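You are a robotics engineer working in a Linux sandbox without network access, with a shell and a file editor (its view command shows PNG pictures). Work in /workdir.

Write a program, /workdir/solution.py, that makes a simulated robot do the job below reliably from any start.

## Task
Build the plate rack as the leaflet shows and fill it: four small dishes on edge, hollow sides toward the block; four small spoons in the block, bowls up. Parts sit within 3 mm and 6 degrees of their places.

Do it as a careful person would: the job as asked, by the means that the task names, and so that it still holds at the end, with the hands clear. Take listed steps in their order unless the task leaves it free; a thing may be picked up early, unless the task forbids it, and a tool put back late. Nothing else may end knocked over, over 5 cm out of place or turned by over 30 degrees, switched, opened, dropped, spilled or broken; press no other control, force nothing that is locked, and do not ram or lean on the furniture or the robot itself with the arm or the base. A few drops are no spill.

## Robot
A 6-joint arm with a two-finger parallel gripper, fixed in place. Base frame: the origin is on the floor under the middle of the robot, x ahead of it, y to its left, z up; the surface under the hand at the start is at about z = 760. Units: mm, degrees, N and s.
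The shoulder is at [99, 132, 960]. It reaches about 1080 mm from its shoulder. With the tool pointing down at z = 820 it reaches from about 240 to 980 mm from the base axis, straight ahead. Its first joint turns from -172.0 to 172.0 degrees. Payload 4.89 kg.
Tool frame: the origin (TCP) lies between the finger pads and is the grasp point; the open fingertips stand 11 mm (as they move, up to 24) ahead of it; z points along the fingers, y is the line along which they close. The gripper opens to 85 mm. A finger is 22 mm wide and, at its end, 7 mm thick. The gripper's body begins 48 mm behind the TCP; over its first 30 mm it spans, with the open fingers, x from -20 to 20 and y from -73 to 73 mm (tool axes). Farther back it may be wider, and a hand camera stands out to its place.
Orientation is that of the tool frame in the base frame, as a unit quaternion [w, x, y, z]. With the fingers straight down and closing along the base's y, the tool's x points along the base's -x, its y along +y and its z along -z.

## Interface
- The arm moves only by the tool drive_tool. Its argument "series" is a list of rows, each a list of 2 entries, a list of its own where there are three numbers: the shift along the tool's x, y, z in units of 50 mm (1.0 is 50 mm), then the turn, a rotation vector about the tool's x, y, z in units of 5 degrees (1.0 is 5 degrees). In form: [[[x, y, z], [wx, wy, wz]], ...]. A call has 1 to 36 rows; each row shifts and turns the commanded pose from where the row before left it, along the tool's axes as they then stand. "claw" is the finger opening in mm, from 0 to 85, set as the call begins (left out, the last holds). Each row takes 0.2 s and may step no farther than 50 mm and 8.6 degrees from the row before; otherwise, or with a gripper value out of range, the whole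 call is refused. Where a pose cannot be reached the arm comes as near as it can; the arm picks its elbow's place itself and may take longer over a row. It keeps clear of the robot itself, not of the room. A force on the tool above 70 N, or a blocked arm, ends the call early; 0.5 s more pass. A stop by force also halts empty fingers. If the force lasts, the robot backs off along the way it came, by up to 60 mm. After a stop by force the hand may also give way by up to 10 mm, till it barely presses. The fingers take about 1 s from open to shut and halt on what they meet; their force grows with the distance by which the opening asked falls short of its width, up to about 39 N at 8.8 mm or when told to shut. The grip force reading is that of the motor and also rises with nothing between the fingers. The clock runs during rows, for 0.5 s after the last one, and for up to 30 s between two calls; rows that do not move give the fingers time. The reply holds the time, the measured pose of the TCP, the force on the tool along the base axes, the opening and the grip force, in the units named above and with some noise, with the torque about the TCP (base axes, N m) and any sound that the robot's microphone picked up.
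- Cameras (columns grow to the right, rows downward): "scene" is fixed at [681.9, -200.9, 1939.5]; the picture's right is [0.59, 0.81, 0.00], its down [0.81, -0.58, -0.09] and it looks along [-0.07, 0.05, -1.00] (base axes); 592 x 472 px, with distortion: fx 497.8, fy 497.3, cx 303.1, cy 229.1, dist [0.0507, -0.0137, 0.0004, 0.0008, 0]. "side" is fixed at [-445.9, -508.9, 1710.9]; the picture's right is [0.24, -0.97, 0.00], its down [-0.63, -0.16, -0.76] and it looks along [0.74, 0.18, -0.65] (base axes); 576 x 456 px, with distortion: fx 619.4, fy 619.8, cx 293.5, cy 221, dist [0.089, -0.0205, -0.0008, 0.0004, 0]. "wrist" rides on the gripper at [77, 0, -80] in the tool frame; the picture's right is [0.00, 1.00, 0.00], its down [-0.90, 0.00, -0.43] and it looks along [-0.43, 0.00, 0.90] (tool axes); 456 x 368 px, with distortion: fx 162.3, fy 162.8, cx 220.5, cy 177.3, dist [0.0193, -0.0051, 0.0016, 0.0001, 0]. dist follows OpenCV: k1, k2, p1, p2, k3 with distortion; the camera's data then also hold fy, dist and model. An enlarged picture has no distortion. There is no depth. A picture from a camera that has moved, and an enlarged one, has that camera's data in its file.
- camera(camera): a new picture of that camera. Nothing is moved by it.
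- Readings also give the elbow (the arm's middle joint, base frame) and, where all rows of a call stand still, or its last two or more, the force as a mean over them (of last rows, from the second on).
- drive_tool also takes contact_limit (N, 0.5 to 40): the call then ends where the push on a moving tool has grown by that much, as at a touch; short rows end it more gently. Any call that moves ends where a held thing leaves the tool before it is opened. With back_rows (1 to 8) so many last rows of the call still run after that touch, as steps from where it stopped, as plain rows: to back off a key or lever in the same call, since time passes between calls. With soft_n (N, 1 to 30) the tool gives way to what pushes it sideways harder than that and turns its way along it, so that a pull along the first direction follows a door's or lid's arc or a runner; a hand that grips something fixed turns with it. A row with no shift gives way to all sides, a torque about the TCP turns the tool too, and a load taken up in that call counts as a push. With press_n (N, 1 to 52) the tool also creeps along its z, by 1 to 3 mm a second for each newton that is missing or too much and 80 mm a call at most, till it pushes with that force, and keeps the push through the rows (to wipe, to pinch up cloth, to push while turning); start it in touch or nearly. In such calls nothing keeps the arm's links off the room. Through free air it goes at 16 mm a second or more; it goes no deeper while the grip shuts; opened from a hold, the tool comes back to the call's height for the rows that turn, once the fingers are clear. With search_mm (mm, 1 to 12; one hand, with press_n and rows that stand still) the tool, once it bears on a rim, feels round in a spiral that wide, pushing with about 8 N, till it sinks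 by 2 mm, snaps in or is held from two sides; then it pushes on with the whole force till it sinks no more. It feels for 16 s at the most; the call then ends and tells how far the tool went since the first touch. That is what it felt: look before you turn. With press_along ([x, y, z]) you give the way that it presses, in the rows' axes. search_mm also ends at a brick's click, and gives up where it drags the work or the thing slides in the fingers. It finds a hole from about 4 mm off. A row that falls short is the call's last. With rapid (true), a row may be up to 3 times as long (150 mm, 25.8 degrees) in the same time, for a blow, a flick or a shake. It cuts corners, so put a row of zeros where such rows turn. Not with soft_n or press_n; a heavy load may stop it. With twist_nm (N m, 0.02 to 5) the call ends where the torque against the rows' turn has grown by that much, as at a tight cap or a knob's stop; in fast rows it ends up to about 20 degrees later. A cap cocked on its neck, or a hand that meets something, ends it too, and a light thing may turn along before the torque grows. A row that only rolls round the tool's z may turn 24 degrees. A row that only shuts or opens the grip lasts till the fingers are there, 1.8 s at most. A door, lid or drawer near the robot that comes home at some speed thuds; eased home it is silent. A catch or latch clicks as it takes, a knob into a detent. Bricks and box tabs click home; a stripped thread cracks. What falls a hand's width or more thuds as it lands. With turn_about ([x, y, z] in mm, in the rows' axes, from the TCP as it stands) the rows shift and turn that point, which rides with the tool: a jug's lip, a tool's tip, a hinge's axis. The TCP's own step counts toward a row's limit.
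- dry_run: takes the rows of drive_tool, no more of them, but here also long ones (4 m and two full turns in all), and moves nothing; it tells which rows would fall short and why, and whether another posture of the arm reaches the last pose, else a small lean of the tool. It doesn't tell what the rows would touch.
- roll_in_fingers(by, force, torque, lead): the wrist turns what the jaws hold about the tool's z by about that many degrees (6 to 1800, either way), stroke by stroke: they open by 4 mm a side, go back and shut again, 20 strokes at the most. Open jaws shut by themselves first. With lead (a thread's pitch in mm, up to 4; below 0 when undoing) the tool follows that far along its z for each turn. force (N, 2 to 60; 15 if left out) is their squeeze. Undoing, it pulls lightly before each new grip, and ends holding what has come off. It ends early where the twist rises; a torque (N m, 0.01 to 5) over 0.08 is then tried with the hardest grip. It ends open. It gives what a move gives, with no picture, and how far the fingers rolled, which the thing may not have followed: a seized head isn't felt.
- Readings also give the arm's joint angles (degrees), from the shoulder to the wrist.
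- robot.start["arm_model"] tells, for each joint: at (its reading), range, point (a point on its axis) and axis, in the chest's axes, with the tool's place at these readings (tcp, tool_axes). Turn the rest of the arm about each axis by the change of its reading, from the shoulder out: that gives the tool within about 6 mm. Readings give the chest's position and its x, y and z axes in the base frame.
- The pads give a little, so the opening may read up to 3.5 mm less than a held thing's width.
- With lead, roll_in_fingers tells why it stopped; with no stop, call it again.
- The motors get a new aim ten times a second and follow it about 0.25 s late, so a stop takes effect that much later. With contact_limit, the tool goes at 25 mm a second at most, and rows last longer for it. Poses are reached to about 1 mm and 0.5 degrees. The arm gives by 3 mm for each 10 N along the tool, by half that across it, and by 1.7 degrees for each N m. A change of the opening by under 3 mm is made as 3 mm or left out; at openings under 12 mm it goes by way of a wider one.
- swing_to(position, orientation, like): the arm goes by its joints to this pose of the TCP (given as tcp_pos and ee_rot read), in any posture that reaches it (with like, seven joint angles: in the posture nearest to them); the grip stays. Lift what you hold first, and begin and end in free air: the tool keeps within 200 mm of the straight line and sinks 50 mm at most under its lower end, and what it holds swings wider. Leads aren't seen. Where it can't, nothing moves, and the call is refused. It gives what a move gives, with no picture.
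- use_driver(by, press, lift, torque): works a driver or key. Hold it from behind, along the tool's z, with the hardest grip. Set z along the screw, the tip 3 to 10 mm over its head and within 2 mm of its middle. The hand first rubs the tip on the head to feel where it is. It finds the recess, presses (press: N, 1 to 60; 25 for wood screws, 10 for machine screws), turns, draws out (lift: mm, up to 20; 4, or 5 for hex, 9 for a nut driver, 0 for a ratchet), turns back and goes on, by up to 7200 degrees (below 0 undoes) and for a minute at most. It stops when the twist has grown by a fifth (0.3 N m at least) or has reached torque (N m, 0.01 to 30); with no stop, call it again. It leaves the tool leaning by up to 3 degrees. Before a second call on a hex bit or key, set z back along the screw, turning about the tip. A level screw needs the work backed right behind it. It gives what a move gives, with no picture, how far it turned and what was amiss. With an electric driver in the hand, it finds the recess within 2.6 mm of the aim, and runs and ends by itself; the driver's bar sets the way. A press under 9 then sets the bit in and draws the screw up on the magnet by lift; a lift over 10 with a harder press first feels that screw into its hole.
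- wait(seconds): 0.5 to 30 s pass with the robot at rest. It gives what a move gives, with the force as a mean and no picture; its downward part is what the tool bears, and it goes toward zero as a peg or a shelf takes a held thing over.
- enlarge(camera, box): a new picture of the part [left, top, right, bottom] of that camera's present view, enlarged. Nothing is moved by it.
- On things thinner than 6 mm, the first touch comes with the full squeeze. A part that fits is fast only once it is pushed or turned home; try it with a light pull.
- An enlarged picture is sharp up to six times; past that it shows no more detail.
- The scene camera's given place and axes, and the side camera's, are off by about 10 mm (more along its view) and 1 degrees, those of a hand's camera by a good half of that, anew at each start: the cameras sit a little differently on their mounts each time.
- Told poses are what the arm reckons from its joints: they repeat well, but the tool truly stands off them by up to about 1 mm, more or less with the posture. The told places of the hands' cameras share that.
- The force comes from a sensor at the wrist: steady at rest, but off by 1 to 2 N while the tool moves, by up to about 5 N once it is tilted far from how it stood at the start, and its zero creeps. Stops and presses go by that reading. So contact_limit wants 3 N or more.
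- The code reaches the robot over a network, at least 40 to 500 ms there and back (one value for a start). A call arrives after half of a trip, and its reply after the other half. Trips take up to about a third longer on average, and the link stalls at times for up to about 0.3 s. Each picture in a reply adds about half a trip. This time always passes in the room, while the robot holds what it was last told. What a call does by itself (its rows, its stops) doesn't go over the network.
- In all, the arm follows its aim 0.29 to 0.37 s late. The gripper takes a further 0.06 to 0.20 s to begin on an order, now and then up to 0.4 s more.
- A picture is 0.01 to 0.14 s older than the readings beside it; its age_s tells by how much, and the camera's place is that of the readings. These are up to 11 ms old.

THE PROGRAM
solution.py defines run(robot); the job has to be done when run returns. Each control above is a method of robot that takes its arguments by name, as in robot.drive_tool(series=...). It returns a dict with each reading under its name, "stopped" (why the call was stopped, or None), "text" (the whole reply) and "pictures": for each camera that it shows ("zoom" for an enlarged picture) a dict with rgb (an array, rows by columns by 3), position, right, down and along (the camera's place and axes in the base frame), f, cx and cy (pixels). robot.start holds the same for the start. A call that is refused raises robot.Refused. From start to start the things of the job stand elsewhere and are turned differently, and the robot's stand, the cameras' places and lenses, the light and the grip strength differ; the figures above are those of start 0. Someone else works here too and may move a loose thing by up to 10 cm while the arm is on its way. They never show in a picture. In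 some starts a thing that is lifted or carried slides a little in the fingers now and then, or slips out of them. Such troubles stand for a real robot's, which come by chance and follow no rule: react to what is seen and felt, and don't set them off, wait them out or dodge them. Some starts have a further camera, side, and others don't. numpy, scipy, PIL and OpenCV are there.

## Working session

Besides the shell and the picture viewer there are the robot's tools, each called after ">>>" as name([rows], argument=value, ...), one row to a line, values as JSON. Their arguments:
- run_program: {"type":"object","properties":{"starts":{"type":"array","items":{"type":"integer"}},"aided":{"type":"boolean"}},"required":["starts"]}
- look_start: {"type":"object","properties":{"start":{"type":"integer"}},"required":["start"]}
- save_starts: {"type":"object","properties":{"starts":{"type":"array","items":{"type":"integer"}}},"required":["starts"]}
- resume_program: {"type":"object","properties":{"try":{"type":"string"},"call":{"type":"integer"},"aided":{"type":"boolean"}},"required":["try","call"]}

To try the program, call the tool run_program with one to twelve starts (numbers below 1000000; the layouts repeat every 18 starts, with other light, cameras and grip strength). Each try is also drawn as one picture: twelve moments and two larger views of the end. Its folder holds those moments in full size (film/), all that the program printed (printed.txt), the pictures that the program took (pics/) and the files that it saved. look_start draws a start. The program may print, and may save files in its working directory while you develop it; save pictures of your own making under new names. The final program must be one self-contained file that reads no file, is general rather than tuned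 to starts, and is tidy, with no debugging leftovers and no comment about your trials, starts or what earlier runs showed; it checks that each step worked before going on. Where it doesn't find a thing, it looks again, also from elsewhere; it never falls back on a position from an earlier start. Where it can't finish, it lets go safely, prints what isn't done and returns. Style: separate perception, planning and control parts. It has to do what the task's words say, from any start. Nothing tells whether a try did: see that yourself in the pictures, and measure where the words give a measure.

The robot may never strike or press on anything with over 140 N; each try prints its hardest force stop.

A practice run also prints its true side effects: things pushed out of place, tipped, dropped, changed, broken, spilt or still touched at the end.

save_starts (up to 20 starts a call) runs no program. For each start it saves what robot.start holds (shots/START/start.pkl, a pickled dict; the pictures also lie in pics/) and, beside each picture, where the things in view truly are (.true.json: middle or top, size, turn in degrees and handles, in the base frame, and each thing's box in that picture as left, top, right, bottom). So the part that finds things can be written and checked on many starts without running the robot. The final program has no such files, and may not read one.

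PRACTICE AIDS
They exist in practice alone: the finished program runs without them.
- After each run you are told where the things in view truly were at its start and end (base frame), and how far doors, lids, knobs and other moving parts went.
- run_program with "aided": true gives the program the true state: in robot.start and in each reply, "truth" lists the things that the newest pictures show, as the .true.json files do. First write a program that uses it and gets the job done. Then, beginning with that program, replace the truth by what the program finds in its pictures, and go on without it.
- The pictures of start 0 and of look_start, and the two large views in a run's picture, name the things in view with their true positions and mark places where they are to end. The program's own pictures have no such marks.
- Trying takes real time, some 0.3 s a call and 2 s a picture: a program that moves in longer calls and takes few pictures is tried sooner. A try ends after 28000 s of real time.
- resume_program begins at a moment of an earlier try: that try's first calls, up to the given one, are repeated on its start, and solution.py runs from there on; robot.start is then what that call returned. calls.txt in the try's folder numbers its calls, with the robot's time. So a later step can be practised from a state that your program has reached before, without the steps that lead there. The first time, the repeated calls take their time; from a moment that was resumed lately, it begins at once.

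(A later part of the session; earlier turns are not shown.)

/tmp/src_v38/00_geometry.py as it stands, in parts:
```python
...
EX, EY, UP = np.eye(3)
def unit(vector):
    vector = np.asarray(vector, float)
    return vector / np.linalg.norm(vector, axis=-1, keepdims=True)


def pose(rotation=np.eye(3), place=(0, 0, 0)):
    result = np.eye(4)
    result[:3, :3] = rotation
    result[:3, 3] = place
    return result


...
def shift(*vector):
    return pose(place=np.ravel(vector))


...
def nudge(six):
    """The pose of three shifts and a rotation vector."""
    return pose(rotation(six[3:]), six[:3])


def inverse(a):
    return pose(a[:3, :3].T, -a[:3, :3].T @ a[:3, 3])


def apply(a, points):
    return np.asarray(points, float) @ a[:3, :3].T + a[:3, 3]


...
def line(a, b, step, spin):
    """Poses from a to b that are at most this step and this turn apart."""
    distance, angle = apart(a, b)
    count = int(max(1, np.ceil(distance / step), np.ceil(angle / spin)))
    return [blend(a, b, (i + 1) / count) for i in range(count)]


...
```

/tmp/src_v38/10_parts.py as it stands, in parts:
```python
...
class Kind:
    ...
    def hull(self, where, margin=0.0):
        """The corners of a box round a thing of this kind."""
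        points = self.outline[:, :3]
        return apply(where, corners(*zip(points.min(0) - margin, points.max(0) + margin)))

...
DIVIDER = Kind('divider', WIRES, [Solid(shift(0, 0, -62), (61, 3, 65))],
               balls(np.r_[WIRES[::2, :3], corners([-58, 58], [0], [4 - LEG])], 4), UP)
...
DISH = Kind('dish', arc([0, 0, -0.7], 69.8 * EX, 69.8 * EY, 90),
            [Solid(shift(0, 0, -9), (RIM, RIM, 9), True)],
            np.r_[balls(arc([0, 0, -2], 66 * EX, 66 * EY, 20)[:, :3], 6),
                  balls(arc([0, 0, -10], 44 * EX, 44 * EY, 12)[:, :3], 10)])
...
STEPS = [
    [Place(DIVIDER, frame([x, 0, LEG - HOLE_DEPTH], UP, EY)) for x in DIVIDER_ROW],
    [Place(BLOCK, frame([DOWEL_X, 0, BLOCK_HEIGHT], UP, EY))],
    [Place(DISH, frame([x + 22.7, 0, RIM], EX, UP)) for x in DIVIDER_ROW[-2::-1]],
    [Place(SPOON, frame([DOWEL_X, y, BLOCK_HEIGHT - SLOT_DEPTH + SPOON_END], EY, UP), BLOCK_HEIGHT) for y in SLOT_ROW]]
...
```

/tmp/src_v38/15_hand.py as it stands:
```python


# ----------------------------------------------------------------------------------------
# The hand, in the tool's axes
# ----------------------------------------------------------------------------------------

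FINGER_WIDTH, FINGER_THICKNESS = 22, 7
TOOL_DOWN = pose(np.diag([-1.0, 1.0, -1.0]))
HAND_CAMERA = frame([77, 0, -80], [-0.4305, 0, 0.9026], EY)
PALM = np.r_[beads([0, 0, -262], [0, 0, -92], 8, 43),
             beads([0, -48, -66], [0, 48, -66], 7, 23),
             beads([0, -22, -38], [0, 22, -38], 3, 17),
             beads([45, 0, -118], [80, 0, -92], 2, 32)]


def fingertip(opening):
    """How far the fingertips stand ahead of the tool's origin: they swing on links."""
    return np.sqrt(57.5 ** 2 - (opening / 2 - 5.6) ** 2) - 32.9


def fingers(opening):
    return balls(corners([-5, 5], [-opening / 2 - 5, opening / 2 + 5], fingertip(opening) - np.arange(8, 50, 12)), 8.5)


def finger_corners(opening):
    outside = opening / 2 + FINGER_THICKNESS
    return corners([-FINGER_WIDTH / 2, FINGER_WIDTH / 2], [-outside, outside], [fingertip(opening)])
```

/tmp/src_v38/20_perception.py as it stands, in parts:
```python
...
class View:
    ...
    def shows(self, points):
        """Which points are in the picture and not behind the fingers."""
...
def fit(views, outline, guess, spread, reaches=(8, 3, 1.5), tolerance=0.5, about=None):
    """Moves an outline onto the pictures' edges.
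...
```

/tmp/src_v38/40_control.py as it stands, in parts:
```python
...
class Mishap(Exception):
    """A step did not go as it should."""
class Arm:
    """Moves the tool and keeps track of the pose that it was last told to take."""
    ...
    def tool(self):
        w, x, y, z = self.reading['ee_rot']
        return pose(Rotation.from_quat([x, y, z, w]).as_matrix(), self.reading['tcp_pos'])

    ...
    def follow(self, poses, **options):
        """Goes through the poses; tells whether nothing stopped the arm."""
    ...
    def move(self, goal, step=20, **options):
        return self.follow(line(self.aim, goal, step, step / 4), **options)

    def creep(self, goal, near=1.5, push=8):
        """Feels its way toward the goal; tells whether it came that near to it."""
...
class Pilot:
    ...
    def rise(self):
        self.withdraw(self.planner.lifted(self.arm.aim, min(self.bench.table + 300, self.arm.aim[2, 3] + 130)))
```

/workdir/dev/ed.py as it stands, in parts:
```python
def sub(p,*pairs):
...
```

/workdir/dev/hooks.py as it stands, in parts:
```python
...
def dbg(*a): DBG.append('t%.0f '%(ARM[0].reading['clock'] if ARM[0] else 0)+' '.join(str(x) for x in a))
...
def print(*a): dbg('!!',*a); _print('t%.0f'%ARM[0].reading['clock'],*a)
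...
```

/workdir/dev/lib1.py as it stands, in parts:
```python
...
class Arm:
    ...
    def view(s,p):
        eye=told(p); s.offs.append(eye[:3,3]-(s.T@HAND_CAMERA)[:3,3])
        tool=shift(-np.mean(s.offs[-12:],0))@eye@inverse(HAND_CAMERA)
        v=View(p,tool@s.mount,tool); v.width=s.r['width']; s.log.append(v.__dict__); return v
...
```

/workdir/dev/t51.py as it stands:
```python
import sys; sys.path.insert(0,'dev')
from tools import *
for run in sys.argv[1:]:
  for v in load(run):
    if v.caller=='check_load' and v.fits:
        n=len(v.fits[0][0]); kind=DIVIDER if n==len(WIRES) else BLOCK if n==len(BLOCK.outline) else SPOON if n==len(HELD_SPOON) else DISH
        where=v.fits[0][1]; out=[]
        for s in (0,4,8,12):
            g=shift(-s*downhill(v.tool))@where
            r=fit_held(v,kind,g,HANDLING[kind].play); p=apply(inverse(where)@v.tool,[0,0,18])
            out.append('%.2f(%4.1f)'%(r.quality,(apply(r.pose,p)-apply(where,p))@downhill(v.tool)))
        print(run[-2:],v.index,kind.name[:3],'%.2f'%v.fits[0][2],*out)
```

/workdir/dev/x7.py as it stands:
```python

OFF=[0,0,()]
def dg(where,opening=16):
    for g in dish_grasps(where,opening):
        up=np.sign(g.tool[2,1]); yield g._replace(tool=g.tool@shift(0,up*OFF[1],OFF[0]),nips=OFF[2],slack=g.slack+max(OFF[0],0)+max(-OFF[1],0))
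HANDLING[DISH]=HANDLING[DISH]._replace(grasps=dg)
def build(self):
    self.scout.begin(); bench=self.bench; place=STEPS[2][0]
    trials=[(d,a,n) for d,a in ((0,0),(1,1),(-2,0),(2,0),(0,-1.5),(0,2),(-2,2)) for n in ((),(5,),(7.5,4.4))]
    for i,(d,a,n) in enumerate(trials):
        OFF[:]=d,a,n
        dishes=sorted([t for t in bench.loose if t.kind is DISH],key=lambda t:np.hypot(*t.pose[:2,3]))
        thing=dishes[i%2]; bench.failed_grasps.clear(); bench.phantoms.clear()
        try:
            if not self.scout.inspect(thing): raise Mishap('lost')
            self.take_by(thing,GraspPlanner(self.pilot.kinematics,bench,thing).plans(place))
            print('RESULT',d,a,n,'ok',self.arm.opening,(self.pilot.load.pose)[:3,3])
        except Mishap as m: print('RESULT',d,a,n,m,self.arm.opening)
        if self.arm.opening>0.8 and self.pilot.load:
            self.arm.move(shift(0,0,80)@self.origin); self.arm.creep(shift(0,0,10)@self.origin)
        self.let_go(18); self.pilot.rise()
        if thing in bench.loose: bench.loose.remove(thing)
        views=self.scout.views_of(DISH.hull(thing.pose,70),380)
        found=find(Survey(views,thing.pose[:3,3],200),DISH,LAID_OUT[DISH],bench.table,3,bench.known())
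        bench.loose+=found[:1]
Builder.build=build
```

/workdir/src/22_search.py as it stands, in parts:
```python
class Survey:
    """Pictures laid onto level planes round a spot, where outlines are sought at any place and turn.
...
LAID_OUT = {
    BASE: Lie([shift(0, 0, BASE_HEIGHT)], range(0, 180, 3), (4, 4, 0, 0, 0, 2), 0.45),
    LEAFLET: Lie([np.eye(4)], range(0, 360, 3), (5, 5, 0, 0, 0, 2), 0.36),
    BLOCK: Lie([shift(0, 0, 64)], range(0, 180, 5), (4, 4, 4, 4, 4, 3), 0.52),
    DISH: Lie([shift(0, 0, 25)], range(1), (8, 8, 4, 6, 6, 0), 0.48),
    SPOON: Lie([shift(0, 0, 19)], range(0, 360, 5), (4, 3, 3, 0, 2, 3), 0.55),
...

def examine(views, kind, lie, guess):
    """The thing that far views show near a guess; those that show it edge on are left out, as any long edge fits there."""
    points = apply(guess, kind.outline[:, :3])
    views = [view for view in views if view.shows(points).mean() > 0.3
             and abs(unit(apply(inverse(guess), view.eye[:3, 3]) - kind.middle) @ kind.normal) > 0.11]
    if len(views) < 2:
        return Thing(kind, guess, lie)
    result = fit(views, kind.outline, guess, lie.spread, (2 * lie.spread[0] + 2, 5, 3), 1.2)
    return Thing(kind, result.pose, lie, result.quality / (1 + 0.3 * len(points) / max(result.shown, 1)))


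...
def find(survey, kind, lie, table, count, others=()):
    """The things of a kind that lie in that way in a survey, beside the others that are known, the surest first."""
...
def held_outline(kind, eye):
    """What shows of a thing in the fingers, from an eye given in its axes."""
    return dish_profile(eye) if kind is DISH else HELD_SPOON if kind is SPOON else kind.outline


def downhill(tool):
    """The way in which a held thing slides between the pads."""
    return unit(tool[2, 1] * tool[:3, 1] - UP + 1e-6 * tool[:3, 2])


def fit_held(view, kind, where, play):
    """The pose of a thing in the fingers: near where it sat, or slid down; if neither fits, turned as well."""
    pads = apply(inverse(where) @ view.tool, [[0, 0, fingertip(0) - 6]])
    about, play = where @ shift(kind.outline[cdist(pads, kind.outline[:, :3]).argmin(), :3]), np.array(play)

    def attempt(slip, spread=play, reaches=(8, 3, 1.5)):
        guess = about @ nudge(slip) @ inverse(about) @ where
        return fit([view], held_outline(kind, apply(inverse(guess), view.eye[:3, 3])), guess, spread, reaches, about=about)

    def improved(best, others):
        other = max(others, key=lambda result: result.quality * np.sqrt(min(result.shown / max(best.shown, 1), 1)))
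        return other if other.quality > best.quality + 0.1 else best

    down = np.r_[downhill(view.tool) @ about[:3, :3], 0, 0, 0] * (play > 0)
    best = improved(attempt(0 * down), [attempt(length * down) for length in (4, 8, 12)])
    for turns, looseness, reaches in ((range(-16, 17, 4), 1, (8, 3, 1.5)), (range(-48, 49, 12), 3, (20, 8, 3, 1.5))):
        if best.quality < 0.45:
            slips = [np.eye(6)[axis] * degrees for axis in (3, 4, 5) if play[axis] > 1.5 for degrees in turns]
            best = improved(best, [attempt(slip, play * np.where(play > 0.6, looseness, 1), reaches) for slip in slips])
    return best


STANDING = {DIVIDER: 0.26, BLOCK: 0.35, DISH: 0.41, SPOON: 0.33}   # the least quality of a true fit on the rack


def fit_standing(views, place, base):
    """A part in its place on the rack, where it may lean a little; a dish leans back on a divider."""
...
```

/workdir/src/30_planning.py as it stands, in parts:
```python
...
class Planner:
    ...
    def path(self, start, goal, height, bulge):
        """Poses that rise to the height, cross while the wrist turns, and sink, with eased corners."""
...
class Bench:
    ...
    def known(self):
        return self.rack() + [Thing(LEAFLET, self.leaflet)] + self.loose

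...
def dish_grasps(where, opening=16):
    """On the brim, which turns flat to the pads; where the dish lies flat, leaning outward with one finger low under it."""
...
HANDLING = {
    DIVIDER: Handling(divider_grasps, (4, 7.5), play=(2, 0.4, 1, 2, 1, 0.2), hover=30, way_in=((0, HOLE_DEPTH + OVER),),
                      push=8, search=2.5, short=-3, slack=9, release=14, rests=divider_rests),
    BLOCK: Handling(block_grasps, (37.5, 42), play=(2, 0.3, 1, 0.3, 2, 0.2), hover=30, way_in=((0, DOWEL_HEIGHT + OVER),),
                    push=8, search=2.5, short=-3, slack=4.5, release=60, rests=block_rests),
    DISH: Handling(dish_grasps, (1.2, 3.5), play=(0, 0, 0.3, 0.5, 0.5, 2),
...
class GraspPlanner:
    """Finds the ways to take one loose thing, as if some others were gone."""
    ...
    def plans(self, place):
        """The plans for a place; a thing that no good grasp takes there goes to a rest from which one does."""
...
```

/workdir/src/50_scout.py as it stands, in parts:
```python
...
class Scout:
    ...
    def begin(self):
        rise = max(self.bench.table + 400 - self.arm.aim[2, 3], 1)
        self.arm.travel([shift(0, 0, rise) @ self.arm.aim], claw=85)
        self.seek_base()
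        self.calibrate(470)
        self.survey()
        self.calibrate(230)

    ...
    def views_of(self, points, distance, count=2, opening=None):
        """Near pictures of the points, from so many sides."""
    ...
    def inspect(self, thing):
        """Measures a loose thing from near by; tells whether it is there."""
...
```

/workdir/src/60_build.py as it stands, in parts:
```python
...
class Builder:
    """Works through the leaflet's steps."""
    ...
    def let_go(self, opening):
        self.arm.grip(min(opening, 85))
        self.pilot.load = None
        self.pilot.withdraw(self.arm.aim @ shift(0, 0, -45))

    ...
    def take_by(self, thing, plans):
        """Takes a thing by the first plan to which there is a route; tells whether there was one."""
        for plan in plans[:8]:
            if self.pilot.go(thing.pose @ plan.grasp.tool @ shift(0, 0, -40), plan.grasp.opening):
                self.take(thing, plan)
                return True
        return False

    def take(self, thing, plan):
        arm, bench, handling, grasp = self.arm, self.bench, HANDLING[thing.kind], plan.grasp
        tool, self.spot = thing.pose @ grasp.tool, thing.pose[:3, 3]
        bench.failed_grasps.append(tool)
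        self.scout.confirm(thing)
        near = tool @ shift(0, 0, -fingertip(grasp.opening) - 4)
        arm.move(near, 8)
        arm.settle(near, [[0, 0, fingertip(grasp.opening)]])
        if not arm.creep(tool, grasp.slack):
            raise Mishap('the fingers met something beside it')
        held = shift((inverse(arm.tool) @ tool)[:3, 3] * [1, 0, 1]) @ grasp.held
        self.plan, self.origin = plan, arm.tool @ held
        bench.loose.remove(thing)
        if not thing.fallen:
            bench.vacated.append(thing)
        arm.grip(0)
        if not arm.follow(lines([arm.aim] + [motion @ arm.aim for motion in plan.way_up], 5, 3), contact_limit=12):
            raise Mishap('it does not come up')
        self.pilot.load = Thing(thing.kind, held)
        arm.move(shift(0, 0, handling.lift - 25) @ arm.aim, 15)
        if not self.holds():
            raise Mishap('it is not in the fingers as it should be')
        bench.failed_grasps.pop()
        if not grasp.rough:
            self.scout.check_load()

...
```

View /workdir/pics/a.png

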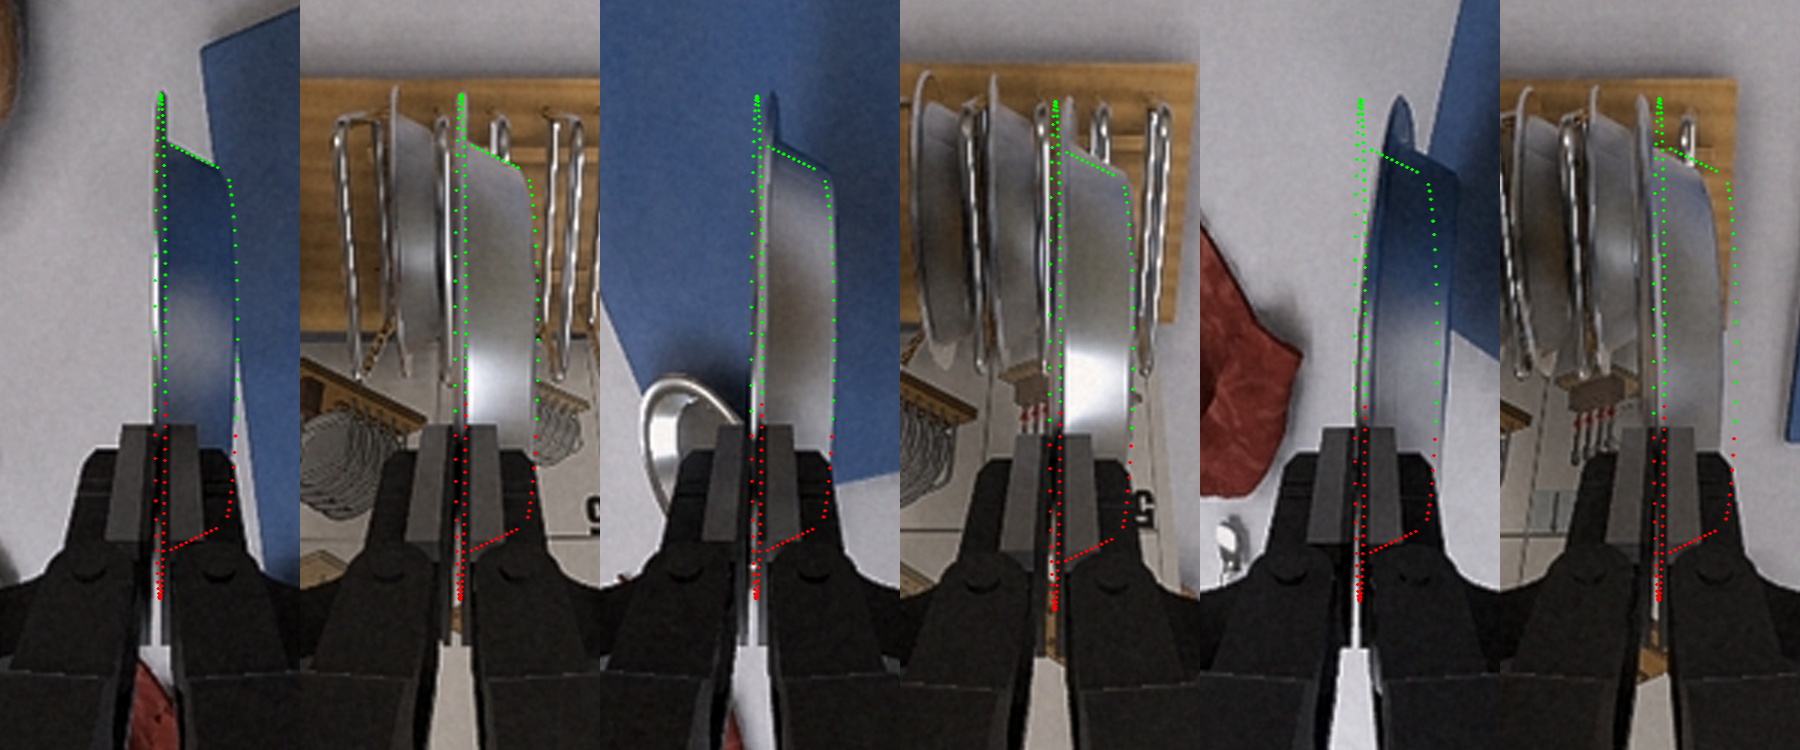

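```bash
cd /workdir; python3 - <<'E'
import sys; sys.path.insert(0,'dev')
from ed import sub
sub('src/22_search.py',
(('def fit_held(','STANDING = '),'''def fit_held(view, kind, where, play):
    """The pose of a thing in the fingers: near where it sat, or slid along; if neither fits, turned."""
    pads = apply(inverse(where) @ view.tool, [[0, 0, fingertip(0) - 6]])
    about, play = where @ shift(kind.outline[cdist(pads, kind.outline[:, :3]).argmin(), :3]), np.array(play)

    def attempt(slip, spread=play, reaches=(8, 3, 1.5)):
        guess = about @ nudge(slip) @ inverse(about) @ where
        result = fit([view], held_outline(kind, apply(inverse(guess), view.eye[:3, 3])), guess, spread, reaches, about=about)
        return result._replace(quality=0.0) if kind is DIVIDER and edge_on(view, kind, result.pose) else result

    def improved(best, others, margin):
        others = [other._replace(quality=other.quality * np.sqrt(min(other.shown / max(best.shown, 1), 1))) for other in others]
        return max([best] + [other for other in others if other.quality > max(best.quality + margin, 0.4)], key=lambda result: result.quality)

    def slips(axes, amounts):
        return [np.eye(6)[axis] * amount for axis in axes if play[axis] > 1.5 for amount in amounts]

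    best = improved(attempt(np.zeros(6)), map(attempt, slips((0, 1, 2), (-12, -8, -4, 4, 8, 12))), 0.1)
    for turns, looseness, reaches in ((range(-16, 17, 4), 1, (8, 3, 1.5)), (range(-48, 49, 12), 3, (20, 8, 3, 1.5))):
        if best.quality < 0.45:
            spread = play * np.where(play > 0.6, looseness, 1)
            best = improved(best, (attempt(slip, spread, reaches) for slip in slips((3, 4, 5), turns)), 0.15)
    return best


'''),
(("def downhill","def fit_held"),""),
(("def examine(","    if len(views) < 2"),'''def edge_on(view, kind, where):
    """Tells whether a view shows a thing so nearly edge on that any long edge fits it."""
    return abs(unit(apply(inverse(where), view.eye[:3, 3]) - kind.middle) @ kind.normal) < 0.11


def examine(views, kind, lie, guess):
    """The thing that far views show near a guess."""
    points = apply(guess, kind.outline[:, :3])
    views = [view for view in views if view.shows(points).mean() > 0.3 and not edge_on(view, kind, guess)]
'''))
sub('src/15_hand.py',
("def finger_corners",'''def downhill(tool):
    """The way in which a held thing slides between the pads."""
    return unit(tool[2, 1] * tool[:3, 1] - UP + 1e-6 * tool[:3, 2])


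def finger_corners'''))
sub('src/30_planning.py',("play=(2, 0.3, 1, 0.3, 2, 0.2)","play=(2, 0.3, 2, 0.3, 2, 0.2)"))
open('dev/x9.py','w').write('''
OFF=[0,0,()]
def dg(where,opening=16):
    for g in dish_grasps(where,opening):
        up=np.sign(g.tool[2,1]); yield g._replace(tool=g.tool@shift(0,up*OFF[1],OFF[0]+0.85),slack=g.slack+max(OFF[0]+0.85,0)+max(-OFF[1],0))
HANDLING[DISH]=HANDLING[DISH]._replace(grasps=dg)
_g=Arm.grip; WID=[]
def grip(self,o):
    if o==0:
        for n in OFF[2]:
            _g(self,n); WID.append(self.opening); self.follow(line(self.aim,shift(0,0,15)@self.aim,5,3),contact_limit=12)
    _g(self,o); WID.append(self.opening)
Arm.grip=grip
def build(self):
    self.scout.begin(); bench=self.bench; place=STEPS[2][0]
    trials=[(d,a,n) for d,a in ((0,0),(0,1.5),(1,1),(-1,1.5)) for n in ((),(5,),(7.5,4.4)) for _ in range(3)]
    for i,(d,a,n) in enumerate(trials):
        OFF[:]=d,a,n
        dishes=sorted([t for t in bench.loose if t.kind is DISH],key=lambda t:np.hypot(*t.pose[:2,3]))
        thing=dishes[[0,-2,-1][i%3]%len(dishes)]; bench.failed_grasps.clear(); bench.phantoms.clear(); del WID[:]
        try:
            if not self.scout.inspect(thing): raise Mishap('lost')
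            if not self.take_by(thing,GraspPlanner(self.pilot.kinematics,bench,thing).plans(place)): raise Mishap('no plan')
            m='ok'
        except Mishap as e: m=str(e)[:22]
        T=self.arm.robot.camera(camera='wrist').get('truth') or []
        c=sorted([apply(inverse(self.arm.tool),t['centre']) for t in T if 'dish' in t['name']],key=np.linalg.norm)[:1]
        dbg('RESULT',d,a,n,'r%.0f'%np.hypot(*thing.pose[:2,3]),m,WID,self.arm.opening,*[x.round(1) for x in c])
        if self.arm.opening>0.8 and self.pilot.load:
            o=self.origin@inverse(self.plan.grasp.held); self.arm.move(shift(0,0,80)@o); self.arm.creep(shift(0,0,8)@o)
        self.let_go(18); self.pilot.rise()
        if thing in bench.loose: bench.loose.remove(thing)
        views=self.scout.views_of(DISH.hull(thing.pose,70),380)
        found=find(Survey(views,thing.pose[:3,3],200),DISH,LAID_OUT[DISH],bench.table,3,bench.known())
        bench.loose+=found[:1]
Builder.build=build
''')
E
sed -i 's/g=shift(-s\*downhill(v.tool))@where/dn=where[:3,0] if kind is SPOON else -where[:3,2]; g=shift(-s*dn)@where/; s/@downhill(v.tool)))/@dn))/' dev/t51.py
(python3 dev/t51.py 034_start44 034_start45 034_start46 034_start47 > /tmp/a.txt &  python3 dev/t51.py 034_start48 034_start49 034_start50 034_start51 > /tmp/b.txt; wait); cat /tmp/a.txt /tmp/b.txt > /tmp/c.txt; python3 - <<'E'
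import re,collections,numpy as np
R=collections.defaultdict(list)
for l in open('/tmp/c.txt'):
    k=l.split()[2]; e=[float(x) for x in re.findall(r'\(\s*(-?[\d.]+)\)',l)]; R[k].append(e)
    if abs(e[0])>1.5: print(l.strip())
for k,e in R.items():
    e=np.array(e); print(k,len(e),'share within 1.5:',(np.abs(e)<1.5).mean(0).round(2),'within 3',(np.abs(e)<3).mean(0).round(2))
E
dev/mk.sh dev/x9.py
```

```text
div 80 share within 1.5: [1.   0.   0.25 0.  ] within 3 [1.   0.41 0.26 0.  ]
blo 16 share within 1.5: [1. 1. 1. 1.] within 3 [1. 1. 1. 1.]
dis 66 share within 1.5: [1. 0. 0. 0.] within 3 [1. 0. 0. 0.]
spo 66 share within 1.5: [1.   0.95 0.94 0.94] within 3 [1.   0.95 0.94 0.94]
```

>>> run_program(starts=[22,39,34,30], aided=true)

```text
start 22: the program ran to its end; ended at 2564 s after 1629 calls; force stops 0; side effects: none; picture: runs/040_start22/film.png
truly, at the start (base frame, mm): plate rack base middle [650.0, -340.0, 776.0], turned -135.0 degrees; wire divider middle [500.0, -490.0, 833.0], turned -135.0 degrees; wire divider middle [477.0, -513.0, 833.0], turned -135.0 degrees; wire divider middle [454.0, -536.0, 833.0], turned -135.0 degrees; wire divider middle [432.0, -558.0, 833.0], turned -135.0 degrees; wire divider middle [409.0, -581.0, 833.0], turned -135.0 degrees; small steel dish middle [926.0, 21.0, 777.0], turned 43.0 degrees; small steel dish middle [804.0, -92.0, 777.0], turned 43.0 degrees; small steel dish middle [1085.0, -74.0, 777.0], turned -145.0 degrees; small steel dish middle [957.0, -231.0, 777.0], turned 52.0 degrees; spoon block middle [491.0, -296.0, 790.0], turned 101.0 degrees; small steel spoon middle [353.0, -570.0, 778.0], turned -135.0 degrees; small steel spoon middle [331.0, -593.0, 778.0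], turned -135.0 degrees; small steel spoon middle [308.0, -615.0, 778.0], turned -135.0 degrees; small steel spoon middle [286.0, -638.0, 778.0], turned -135.0 degrees
truly, at the end (base frame, mm): plate rack base middle [650.0, -340.0, 776.0], turned -135.0 degrees; wire divider middle [500.0, -490.0, 833.0], turned -135.0 degrees; wire divider middle [477.0, -513.0, 833.0], turned -135.0 degrees; wire divider middle [454.0, -536.0, 833.0], turned -135.0 degrees; wire divider middle [432.0, -558.0, 833.0], turned -135.0 degrees; wire divider middle [409.0, -581.0, 833.0], turned -135.0 degrees; small steel dish middle [926.0, 20.0, 777.0], turned 43.0 degrees; small steel dish middle [842.0, -110.0, 777.0], turned 52.0 degrees; small steel dish middle [1140.0, -70.0, 775.0], turned -147.0 degrees; small steel dish middle [970.0, -198.0, 777.0], turned 48.0 degrees; spoon block middle [491.0, -296.0, 790.0], turned 101.0 degrees; small steel spoon middle [353.0, -570.0, 778.0], turned -135.0 degrees; small steel spoon middle [331.0, -593.0, 778.0], turned -135.0 degrees; small steel spoon middle [308.0, -615.0, 778.0], turned -135.0 degrees; small steel spoon middle [286.0, -638.0, 778.0], turned -135.0 degrees; large blue board middle [921.0, -97.0, 764.0], turned -137.0 degrees

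start 39: the program ran to its end; ended at 2582 s after 1692 calls; force stops 0; side effects: none; picture: runs/040_start39/film.png
truly, at the start (base frame, mm): plate rack base middle [544.0, -233.0, 776.0], turned -135.0 degrees; wire divider middle [394.0, -384.0, 833.0], turned -135.0 degrees; wire divider middle [371.0, -407.0, 833.0], turned -135.0 degrees; wire divider middle [348.0, -429.0, 833.0], turned -135.0 degrees; wire divider middle [326.0, -452.0, 833.0], turned -135.0 degrees; wire divider middle [303.0, -475.0, 833.0], turned -135.0 degrees; small steel dish middle [811.0, 118.0, 777.0], turned 46.0 degrees; small steel dish middle [696.0, -1.0, 777.0], turned 46.0 degrees; small steel dish middle [986.0, -35.0, 777.0], turned -113.0 degrees; small steel dish middle [838.0, -145.0, 777.0], turned 53.0 degrees; spoon block middle [342.0, -253.0, 796.0], turned -66.0 degrees; small steel spoon middle [248.0, -464.0, 778.0], turned -135.0 degrees; small steel spoon middle [225.0, -487.0, 778.0], turned -135.0 degrees; small steel spoon middle [202.0, -509.0, 778.0], turned -135.0 degrees; small steel spoon middle [180.0, -532.0, 778.0], turned -135.0 degrees; plate rack leaflet middle [626.0, -413.0, 893.0], turned -135.0 degrees
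truly, at the end (base frame, mm): plate rack base middle [544.0, -233.0, 776.0], turned -135.0 degrees; wire divider middle [394.0, -384.0, 833.0], turned -135.0 degrees; wire divider middle [371.0, -407.0, 833.0], turned -135.0 degrees; wire divider middle [348.0, -429.0, 833.0], turned -135.0 degrees; wire divider middle [326.0, -452.0, 833.0], turned -135.0 degrees; wire divider middle [303.0, -475.0, 833.0], turned -135.0 degrees; small steel dish middle [811.0, 118.0, 777.0], turned 46.0 degrees; small steel dish middle [723.0, -48.0, 777.0], turned 49.0 degrees; small steel dish middle [961.0, -14.0, 777.0], turned -111.0 degrees; small steel dish middle [850.0, -129.0, 777.0], turned 62.0 degrees; spoon block middle [342.0, -253.0, 796.0], turned -66.0 degrees; small steel spoon middle [248.0, -464.0, 778.0], turned -135.0 degrees; small steel spoon middle [225.0, -487.0, 778.0], turned -135.0 degrees; small steel spoon middle [202.0, -509.0, 778.0], turned -135.0 degrees; small steel spoon middle [180.0, -532.0, 778.0], turned -135.0 degrees; large blue board middle [813.0, 1.0, 764.0], turned -134.0 degrees

start 34: the program ran to its end; ended at 2863 s after 1696 calls; force stops 0; side effects: none; picture: runs/040_start34/film.png
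truly, at the start (base frame, mm): plate rack base middle [625.0, -332.0, 776.0], turned -134.0 degrees; wire divider middle [500.0, -490.0, 833.0], turned -135.0 degrees; wire divider middle [477.0, -513.0, 833.0], turned -135.0 degrees; wire divider middle [454.0, -536.0, 833.0], turned -135.0 degrees; wire divider middle [432.0, -558.0, 833.0], turned -135.0 degrees; wire divider middle [409.0, -581.0, 833.0], turned -135.0 degrees; small steel dish middle [928.0, 7.0, 777.0], turned 37.0 degrees; small steel dish middle [795.0, -93.0, 777.0], turned 37.0 degrees; small steel dish middle [1028.0, -126.0, 777.0], turned 37.0 degrees; small steel dish middle [954.0, -294.0, 775.0], turned -147.0 degrees; spoon block middle [373.0, -443.0, 798.0], turned -45.0 degrees; small steel spoon middle [354.0, -570.0, 778.0], turned -135.0 degrees; small steel spoon middle [331.0, -593.0, 778.0], turned -135.0 degrees; small steel spoon middle [308.0, -615.0, 778.0], turned -135.0 degrees; small steel spoon middle [286.0, -638.0, 778.0], turned -135.0 degrees; small blue board middle [385.0, -548.0, 771.0], turned -135.0 degrees
truly, at the end (base frame, mm): plate rack base middle [625.0, -332.0, 776.0], turned -134.0 degrees; wire divider middle [500.0, -490.0, 833.0], turned -135.0 degrees; wire divider middle [477.0, -513.0, 833.0], turned -135.0 degrees; wire divider middle [454.0, -536.0, 833.0], turned -135.0 degrees; wire divider middle [432.0, -558.0, 833.0], turned -135.0 degrees; wire divider middle [409.0, -581.0, 833.0], turned -135.0 degrees; small steel dish middle [928.0, 7.0, 777.0], turned 37.0 degrees; small steel dish middle [804.0, -97.0, 777.0], turned 36.0 degrees; small steel dish middle [1005.0, -134.0, 777.0], turned 33.0 degrees; small steel dish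 middle [951.0, -267.0, 777.0], turned -141.0 degrees; spoon block middle [373.0, -443.0, 798.0], turned -45.0 degrees; small steel spoon middle [354.0, -570.0, 778.0], turned -135.0 degrees; small steel spoon middle [331.0, -593.0, 778.0], turned -135.0 degrees; small steel spoon middle [308.0, -615.0, 778.0], turned -135.0 degrees; small steel spoon middle [286.0, -638.0, 778.0], turned -135.0 degrees; large blue board middle [912.0, -109.0, 764.0], turned -143.0 degrees

start 30: the program ran to its end; ended at 2641 s after 1657 calls; force stops 0; side effects: none; picture: runs/040_start30/film.png
truly, at the start (base frame, mm): plate rack base middle [452.0, -272.0, 776.0], turned -130.0 degrees; wire divider middle [323.0, -455.0, 833.0], turned -135.0 degrees; wire divider middle [300.0, -478.0, 833.0], turned -135.0 degrees; wire divider middle [278.0, -500.0, 833.0], turned -135.0 degrees; wire divider middle [255.0, -523.0, 833.0], turned -135.0 degrees; wire divider middle [232.0, -545.0, 833.0], turned -135.0 degrees; small steel dish middle [767.0, 39.0, 777.0], turned 44.0 degrees; small steel dish middle [647.0, -76.0, 777.0], turned 44.0 degrees; small steel dish middle [890.0, -91.0, 777.0], turned 44.0 degrees; small steel dish middle [762.0, -195.0, 777.0], turned 44.0 degrees; spoon block middle [216.0, -383.0, 798.0], turned -36.0 degrees; small steel spoon middle [177.0, -535.0, 778.0], turned -135.0 degrees; small steel spoon middle [154.0, -557.0, 778.0], turned -135.0 degrees; small steel spoon middle [132.0, -580.0, 778.0], turned -135.0 degrees; small steel spoon middle [109.0, -603.0, 778.0], turned -135.0 degrees; large blue board middle [765.0, -78.0, 764.0], turned -136.0 degrees
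truly, at the end (base frame, mm): plate rack base middle [452.0, -272.0, 776.0], turned -130.0 degrees; wire divider middle [323.0, -455.0, 833.0], turned -135.0 degrees; wire divider middle [300.0, -478.0, 833.0], turned -135.0 degrees; wire divider middle [278.0, -500.0, 833.0], turned -135.0 degrees; wire divider middle [255.0, -523.0, 833.0], turned -135.0 degrees; wire divider middle [232.0, -545.0, 833.0], turned -135.0 degrees; small steel dish middle [767.0, 39.0, 777.0], turned 44.0 degrees; small steel dish middle [644.0, -85.0, 777.0], turned 49.0 degrees; small steel dish middle [886.0, -86.0, 777.0], turned 46.0 degrees; small steel dish middle [763.0, -172.0, 777.0], turned 47.0 degrees; spoon block middle [216.0, -383.0, 798.0], turned -36.0 degrees; small steel spoon middle [177.0, -535.0, 778.0], turned -135.0 degrees; small steel spoon middle [154.0, -557.0, 778.0], turned -135.0 degrees; small steel spoon middle [132.0, -580.0, 778.0], turned -135.0 degrees; small steel spoon middle [109.0, -603.0, 778.0], turned -135.0 degrees; large blue board middle [765.0, -78.0, 764.0], turned -136.0 degrees
```

```bash
cd /workdir; for r in runs/040_*; do echo $r; grep RESULT $r/debug.txt | cut -d' ' -f3- | sed 's/it is not in the finge/NOTIN/; s/the dish is not seen i/UNSEEN/' | paste - - - -d'|' | tr -s ' '; done
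```

```text
runs/040_start22
0 0 () r809 NOTIN [0.0] 0.0 [-11.2 24.9 165.1]|0 0 () r984 ok [9.0] 2.0 [-1. 8.2 85.1]|0 0 () r1088 ok [9.0] 2.0 [ 1.8 12.2 90.8]
0 0 (5,) r826 ok [8.6, 6.6] 2.0 [ 0.3 8.1 86.4]|0 0 (5,) r983 ok [9.8, 7.4] 2.0 [-0.3 8.1 83. ]|0 0 (5,) r1107 ok [9.8, 7.0] 2.0 [ 0.6 8.2 85.3]
0 0 (7.5, 4.4) r827 ok [10.1, 7.4, 5.9] 2.0 [ 1.1 8.2 84.2]|0 0 (7.5, 4.4) r982 ok [10.1, 8.2, 6.2] 2.0 [ 0.4 8.4 83.1]|0 0 (7.5, 4.4) r1110 ok [9.8, 7.0, 5.5] 2.0 [-0.6 7.7 85.7]
0 1.5 () r828 it is no longer where [] 16.0 [-26.3 -45.3 120.3]|0 1.5 () r981 ok [3.9] 2.0 [ 0.4 11.5 90.6]|0 1.5 () r1111 ok [10.1] 2.0 [-0.8 7.3 83. ]
0 1.5 (5,) r856 ok [9.8, 7.4] 2.0 [-0.5 8. 84.7]|0 1.5 (5,) r990 ok [10.1, 8.2] 2.0 [ 0.2 7.6 82.9]|0 1.5 (5,) r1111 ok [10.1, 7.4] 2.0 [-0.2 7.2 84.6]
0 1.5 (7.5, 4.4) r857 ok [9.8, 7.4, 5.9] 2.0 [ 1.1 7.6 84.2]|0 1.5 (7.5, 4.4) r989 ok [10.1, 8.2, 6.2] 2.0 [-0.3 7.9 83.1]|0 1.5 (7.5, 4.4) r1113 ok [10.1, 8.2, 5.9] 2.0 [ 0.3 7.9 83.7]
1 1 () r859 NOTIN [3.5] 0.0 [ 1.1 60. 125.5]|1 1 () r989 ok [11.3] 2.0 [ 0.7 7.4 80.8]|1 1 () r1115 UNSEEN [5.9] 2.0 [ 1.8 20.4 89.6]
1 1 (5,) r841 ok [10.5, 8.6] 2.0 [ 0.3 7.5 83.5]|1 1 (5,) r979 ok [10.1, 8.2] 2.0 [-0.2 8.2 84.4]|1 1 (5,) r1131 ok [9.8, 6.6] 2.0 [-2.4 8.1 86.1]
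1 1 (7.5, 4.4) r840 ok [11.3, 9.0, 6.2] 2.0 [ 0.2 7.7 82.8]|1 1 (7.5, 4.4) r982 ok [9.8, 7.4, 5.9] 2.0 [ 0.8 7.9 84.7]|1 1 (7.5, 4.4) r1135 ok [11.3, 8.2, 5.9] 2.0 [-0.8 7.3 84.3]
-1 1.5 () r840 ok [3.9] 2.0 [ 1.3 11.8 90.3]|-1 1.5 () r984 ok [9.0] 2.0 [ 0.5 7.6 85.5]|-1 1.5 () r1136 ok [9.0] 2.0 [-1.2 7.5 88.1]
-1 1.5 (5,) r850 ok [9.4, 7.4] 2.0 [ 0.2 7.9 83.6]|-1 1.5 (5,) r987 ok [9.4, 7.4] 2.0 [-0.1 8.1 84.5]|-1 1.5 (5,) r1139 ok [9.8, 7.4] 2.0 [-0.6 7.5 84.7]
-1 1.5 (7.5, 4.4) r849 ok [9.0, 7.0, 5.1] 2.0 [-0.4 7. 84.9]|-1 1.5 (7.5, 4.4) r989 ok [9.4, 7.0, 5.5] 2.0 [ 0.4 7.6 84.5]|-1 1.5 (7.5, 4.4) r1142 ok [9.8, 7.0, 5.9] 2.0 [-0.7 8.2 84.5]
runs/040_start30
0 0 () r653 ok [9.1] 1.9 [ 1.9 6.6 83.7]|0 0 () r789 ok [9.1] 1.9 [ 1.7 6.8 82.9]|0 0 () r895 ok [10.4] 1.9 [ 1.9 6.9 82.4]
0 0 (5,) r653 ok [9.9, 7.7] 1.9 [ 2.3 7. 83.4]|0 0 (5,) r787 ok [9.6, 7.7] 1.9 [ 1.7 6.6 82.3]|0 0 (5,) r895 ok [9.9, 7.7] 1.9 [ 1.3 7.3 82.9]
0 0 (7.5, 4.4) r653 ok [9.9, 7.7, 6.1] 1.9 [ 0.1 6.4 83.7]|0 0 (7.5, 4.4) r788 ok [9.6, 7.2, 6.1] 1.9 [ 1.8 6.5 82.4]|0 0 (7.5, 4.4) r894 ok [10.4, 8.0, 6.4] 1.9 [ 1.1 7.1 82.1]
0 1.5 () r653 ok [9.6] 1.9 [ 1.5 6.9 83.2]|0 1.5 () r788 ok [8.8] 1.9 [ 1.7 6.9 83.1]|0 1.5 () r895 ok [9.6] 1.9 [ 1.5 7.3 82.3]
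0 1.5 (5,) r652 ok [9.9, 7.7] 1.9 [ 0.9 6.6 83.4]|0 1.5 (5,) r787 ok [9.6, 7.7] 1.9 [ 0.8 7.2 83. ]|0 1.5 (5,) r895 ok [9.9, 8.0] 1.9 [ 1.8 7.1 82.4]
0 1.5 (7.5, 4.4) r654 ok [9.9, 7.7, 6.1] 1.9 [ 0.9 7.2 83. ]|0 1.5 (7.5, 4.4) r788 ok [9.6, 7.7, 6.1] 1.9 [ 1. 6.9 82.6]|0 1.5 (7.5, 4.4) r894 ok [9.9, 7.7, 6.1] 1.9 [ 2.1 7. 82.5]
1 1 () r653 ok [10.4] 1.9 [ 1.8 6.5 82.8]|1 1 () r789 ok [10.4] 1.9 [ 1.7 7. 81.1]|1 1 () r895 ok [10.4] 1.9 [ 1.4 7.2 81.8]
1 1 (5,) r653 ok [9.9, 8.0] 1.9 [ 1.2 6.9 82.5]|1 1 (5,) r788 ok [9.9, 8.0] 1.9 [ 1.6 7. 81.6]|1 1 (5,) r894 ok [9.9, 7.7] 1.9 [ 1.2 6.5 82.7]
1 1 (7.5, 4.4) r653 ok [10.4, 8.0, 6.4] 1.9 [ 1.9 6.9 82. ]|1 1 (7.5, 4.4) r788 ok [10.9, 8.8, 6.4] 1.9 [ 1.7 7.4 81.6]|1 1 (7.5, 4.4) r893 ok [10.9, 8.3, 6.4] 1.9 [ 1.9 7. 81.5]
-1 1.5 () r653 ok [8.8] 1.9 [ 1.7 6.3 84.5]|-1 1.5 () r785 ok [8.8] 1.9 [ 1.9 7.3 83.1]|-1 1.5 () r893 ok [8.8] 1.9 [ 0.8 6.9 83.5]
-1 1.5 (5,) r652 ok [8.8, 7.2] 1.9 [ 2. 6.6 84.4]|-1 1.5 (5,) r785 ok [9.6, 7.2] 1.9 [ 2.2 7.7 82.6]|-1 1.5 (5,) r893 ok [8.3, 6.7] 1.9 [ 1.8 7.6 83.9]
-1 1.5 (7.5, 4.4) r651 ok [8.8, 7.2, 5.6] 1.9 [ 1.8 6.6 84.6]|-1 1.5 (7.5, 4.4) r785 ok [8.8, 7.2, 5.6] 1.9 [ 0.9 7.3 83.1]|-1 1.5 (7.5, 4.4) r892 ok [8.8, 6.7, 5.6] 1.9 [ 2. 7.4 83.8]
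runs/040_start34
0 0 () r801 ok [9.1] 1.9 [ 0.7 7.2 85.2]|0 0 () r999 ok [8.7] 1.9 [-0.8 6.8 87.3]|0 0 () r1035 NOTIN [9.5] 0.0 [ -5. 50.1 133.7]
0 0 (5,) r804 ok [9.5, 7.6] 1.9 [-0.5 7.7 84.9]|0 0 (5,) r1002 ok [9.5, 8.0] 1.9 [-1.4 7.2 84.5]|0 0 (5,) r1023 ok [8.7, 7.2] 1.9 [-0.8 6.9 83.5]
0 0 (7.5, 4.4) r801 ok [10.3, 8.0, 6.5] 1.9 [-0.8 7.1 83.8]|0 0 (7.5, 4.4) r1004 ok [10.3, 8.4, 6.5] 1.9 [-4.4 7.8 84.4]|0 0 (7.5, 4.4) r1019 ok [9.5, 7.6, 6.1] 1.9 [ 0.5 7.7 83.4]
0 1.5 () r803 ok [11.8] 1.9 [ 0.5 7.8 82.2]|0 1.5 () r1006 ok [10.6] 1.9 [-1.6 7.3 82.3]|0 1.5 () r1021 ok [9.1] 1.9 [-0.1 6.7 83.3]
0 1.5 (5,) r802 ok [10.3, 8.4] 1.9 [-1.9 7.1 83.1]|0 1.5 (5,) r1005 ok [10.6, 8.0] 1.9 [-0.4 7.5 82.8]|0 1.5 (5,) r1019 ok [9.5, 7.2] 1.9 [-0.2 6.8 83. ]
0 1.5 (7.5, 4.4) r801 ok [9.9, 7.6, 6.1] 1.9 [-0.6 7.7 84.6]|0 1.5 (7.5, 4.4) r1004 ok [10.6, 8.4, 6.5] 1.9 [-2.1 7.4 82.2]|0 1.5 (7.5, 4.4) r1016 ok [10.3, 7.6, 6.1] 1.9 [ 0.6 6.6 83.3]
1 1 () r804 ok [11.0] 1.9 [-2.3 7.1 82.2]|1 1 () r1004 ok [10.6] 1.9 [ 0.7 7.1 80.9]|1 1 () r1018 ok [10.3] 1.9 [-1.6 6.6 80.8]
1 1 (5,) r805 ok [9.9, 7.6] 1.9 [-1.2 6.7 85. ]|1 1 (5,) r987 ok [11.0, 8.7] 1.9 [-2.6 7.3 81.9]|1 1 (5,) r1018 ok [9.9, 8.0] 1.9 [-0.1 6.9 82.6]
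1 1 (7.5, 4.4) r809 ok [12.2, 9.1, 6.8] 1.9 [-0.6 7.3 82. ]|1 1 (7.5, 4.4) r986 ok [11.0, 8.4, 6.5] 1.9 [-0.4 7.5 82.9]|1 1 (7.5, 4.4) r1015 ok [10.3, 8.4, 6.5] 1.9 [ 0.6 7.3 81.9]
-1 1.5 () r809 ok [9.1] 1.9 [-0.3 6.8 85. ]|-1 1.5 () r989 ok [8.7] 1.9 [-0.1 7.4 84.7]|-1 1.5 () r1014 ok [8.4] 1.9 [ 0.8 6.8 84.8]
-1 1.5 (5,) r810 ok [9.5, 7.2] 1.9 [ 0.4 7.3 85. ]|-1 1.5 (5,) r989 ok [9.9, 7.2] 1.9 [-0.5 6.8 83.3]|-1 1.5 (5,) r1015 ok [8.4, 6.5] 1.9 [ 1. 6.9 84.5]
-1 1.5 (7.5, 4.4) r811 ok [9.5, 7.6, 6.1] 1.9 [-0.6 8.1 84.5]|-1 1.5 (7.5, 4.4) r987 ok [9.1, 6.8, 5.3] 1.9 [-1.2 7. 84.3]|-1 1.5 (7.5, 4.4) r1017 ok [8.7, 6.8, 5.3] 1.9 [ 0.3 7.4 83.9]
runs/040_start39
0 0 () r696 ok [9.4] 2.2 [ 0.5 7.5 85.1]|0 0 () r850 ok [9.4] 2.2 [-1.3 7.1 85.4]|0 0 () r986 ok [9.4] 2.2 [-0.2 7. 83.9]
0 0 (5,) r696 ok [10.4, 7.9] 2.2 [ 0. 7.6 83.5]|0 0 (5,) r851 ok [10.1, 7.9] 2.2 [ 0.2 7.8 84.4]|0 0 (5,) r985 ok [9.7, 7.6] 2.2 [-0.6 6.9 84.5]
0 0 (7.5, 4.4) r695 it is no longer where [] 15.8 [-128.1 35.7 29.3]|0 0 (7.5, 4.4) r850 ok [10.1, 7.9, 6.5] 2.2 [-0.1 7.9 84.2]|0 0 (7.5, 4.4) r985 ok [11.2, 7.9, 6.5] 2.2 [-0.1 7.6 82.8]
0 1.5 () r735 ok [9.4] 2.2 [ 0.7 6.6 84.1]|0 1.5 () r851 ok [9.4] 2.2 [ 0.3 6.8 84.1]|0 1.5 () r987 ok [9.4] 2.2 [-0.8 7.8 84.2]
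0 1.5 (5,) r737 ok [10.1, 7.6] 2.2 [ 0.5 7.4 84.8]|0 1.5 (5,) r850 ok [9.7, 7.6] 2.2 [-0.2 7.7 84. ]|0 1.5 (5,) r987 ok [10.1, 7.6] 2.2 [-0.3 7.7 83.1]
0 1.5 (7.5, 4.4) r740 ok [11.5, 8.6, 6.8] 2.2 [ 0.2 7.2 81.4]|0 1.5 (7.5, 4.4) r851 ok [10.8, 8.3, 6.5] 2.2 [ 0.4 7.3 82.5]|0 1.5 (7.5, 4.4) r989 ok [10.8, 8.3, 6.1] 2.2 [ 0.2 7.8 82.8]
1 1 () r740 UNSEEN [11.2] 1.4 [ 2.2 29.8 86.3]|1 1 () r851 ok [11.2] 2.2 [ 0.2 7.1 81.2]|1 1 () r989 ok [10.1] 2.2 [-1.1 7. 82.2]
1 1 (5,) r748 ok [11.5, 8.6] 2.2 [ 0.1 7.3 81.5]|1 1 (5,) r861 UNSEEN [11.5, 9.4] 3.2 [-0.6 14.9 81.7]|1 1 (5,) r990 ok [11.2, 8.3] 2.2 [-0.1 6.9 81.1]
1 1 (7.5, 4.4) r724 ok [11.5, 10.1, 7.9] 2.2 [ 1. 7.7 81.7]|1 1 (7.5, 4.4) r862 ok [11.9, 8.6, 7.2] 2.2 [-1.1 7.5 82.3]|1 1 (7.5, 4.4) r963 ok [11.2, 9.4, 7.2] 2.2 [-0.6 7.6 81.1]
-1 1.5 () r724 ok [9.4] 2.2 [ 0.1 7.8 84.5]|-1 1.5 () r861 ok [9.4] 2.2 [-0.3 6.9 84.2]|-1 1.5 () r963 ok [9.4] 2.2 [ 0. 6.8 83.6]
-1 1.5 (5,) r725 ok [9.7, 7.6] 2.2 [-0.2 7.4 84.5]|-1 1.5 (5,) r861 ok [9.7, 7.6] 2.2 [-0.2 7.4 84.7]|-1 1.5 (5,) r962 ok [9.7, 7.6] 2.2 [ 0.1 7.3 83.7]
-1 1.5 (7.5, 4.4) r726 ok [9.7, 7.6, 6.1] 2.2 [ 0. 7.2 84.2]|-1 1.5 (7.5, 4.4) r860 ok [10.1, 7.9, 6.1] 2.2 [ 0. 6.8 84.4]|-1 1.5 (7.5, 4.4) r961 ok [10.1, 7.9, 6.5] 2.2 [-0.8 6.6 83.3]
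```

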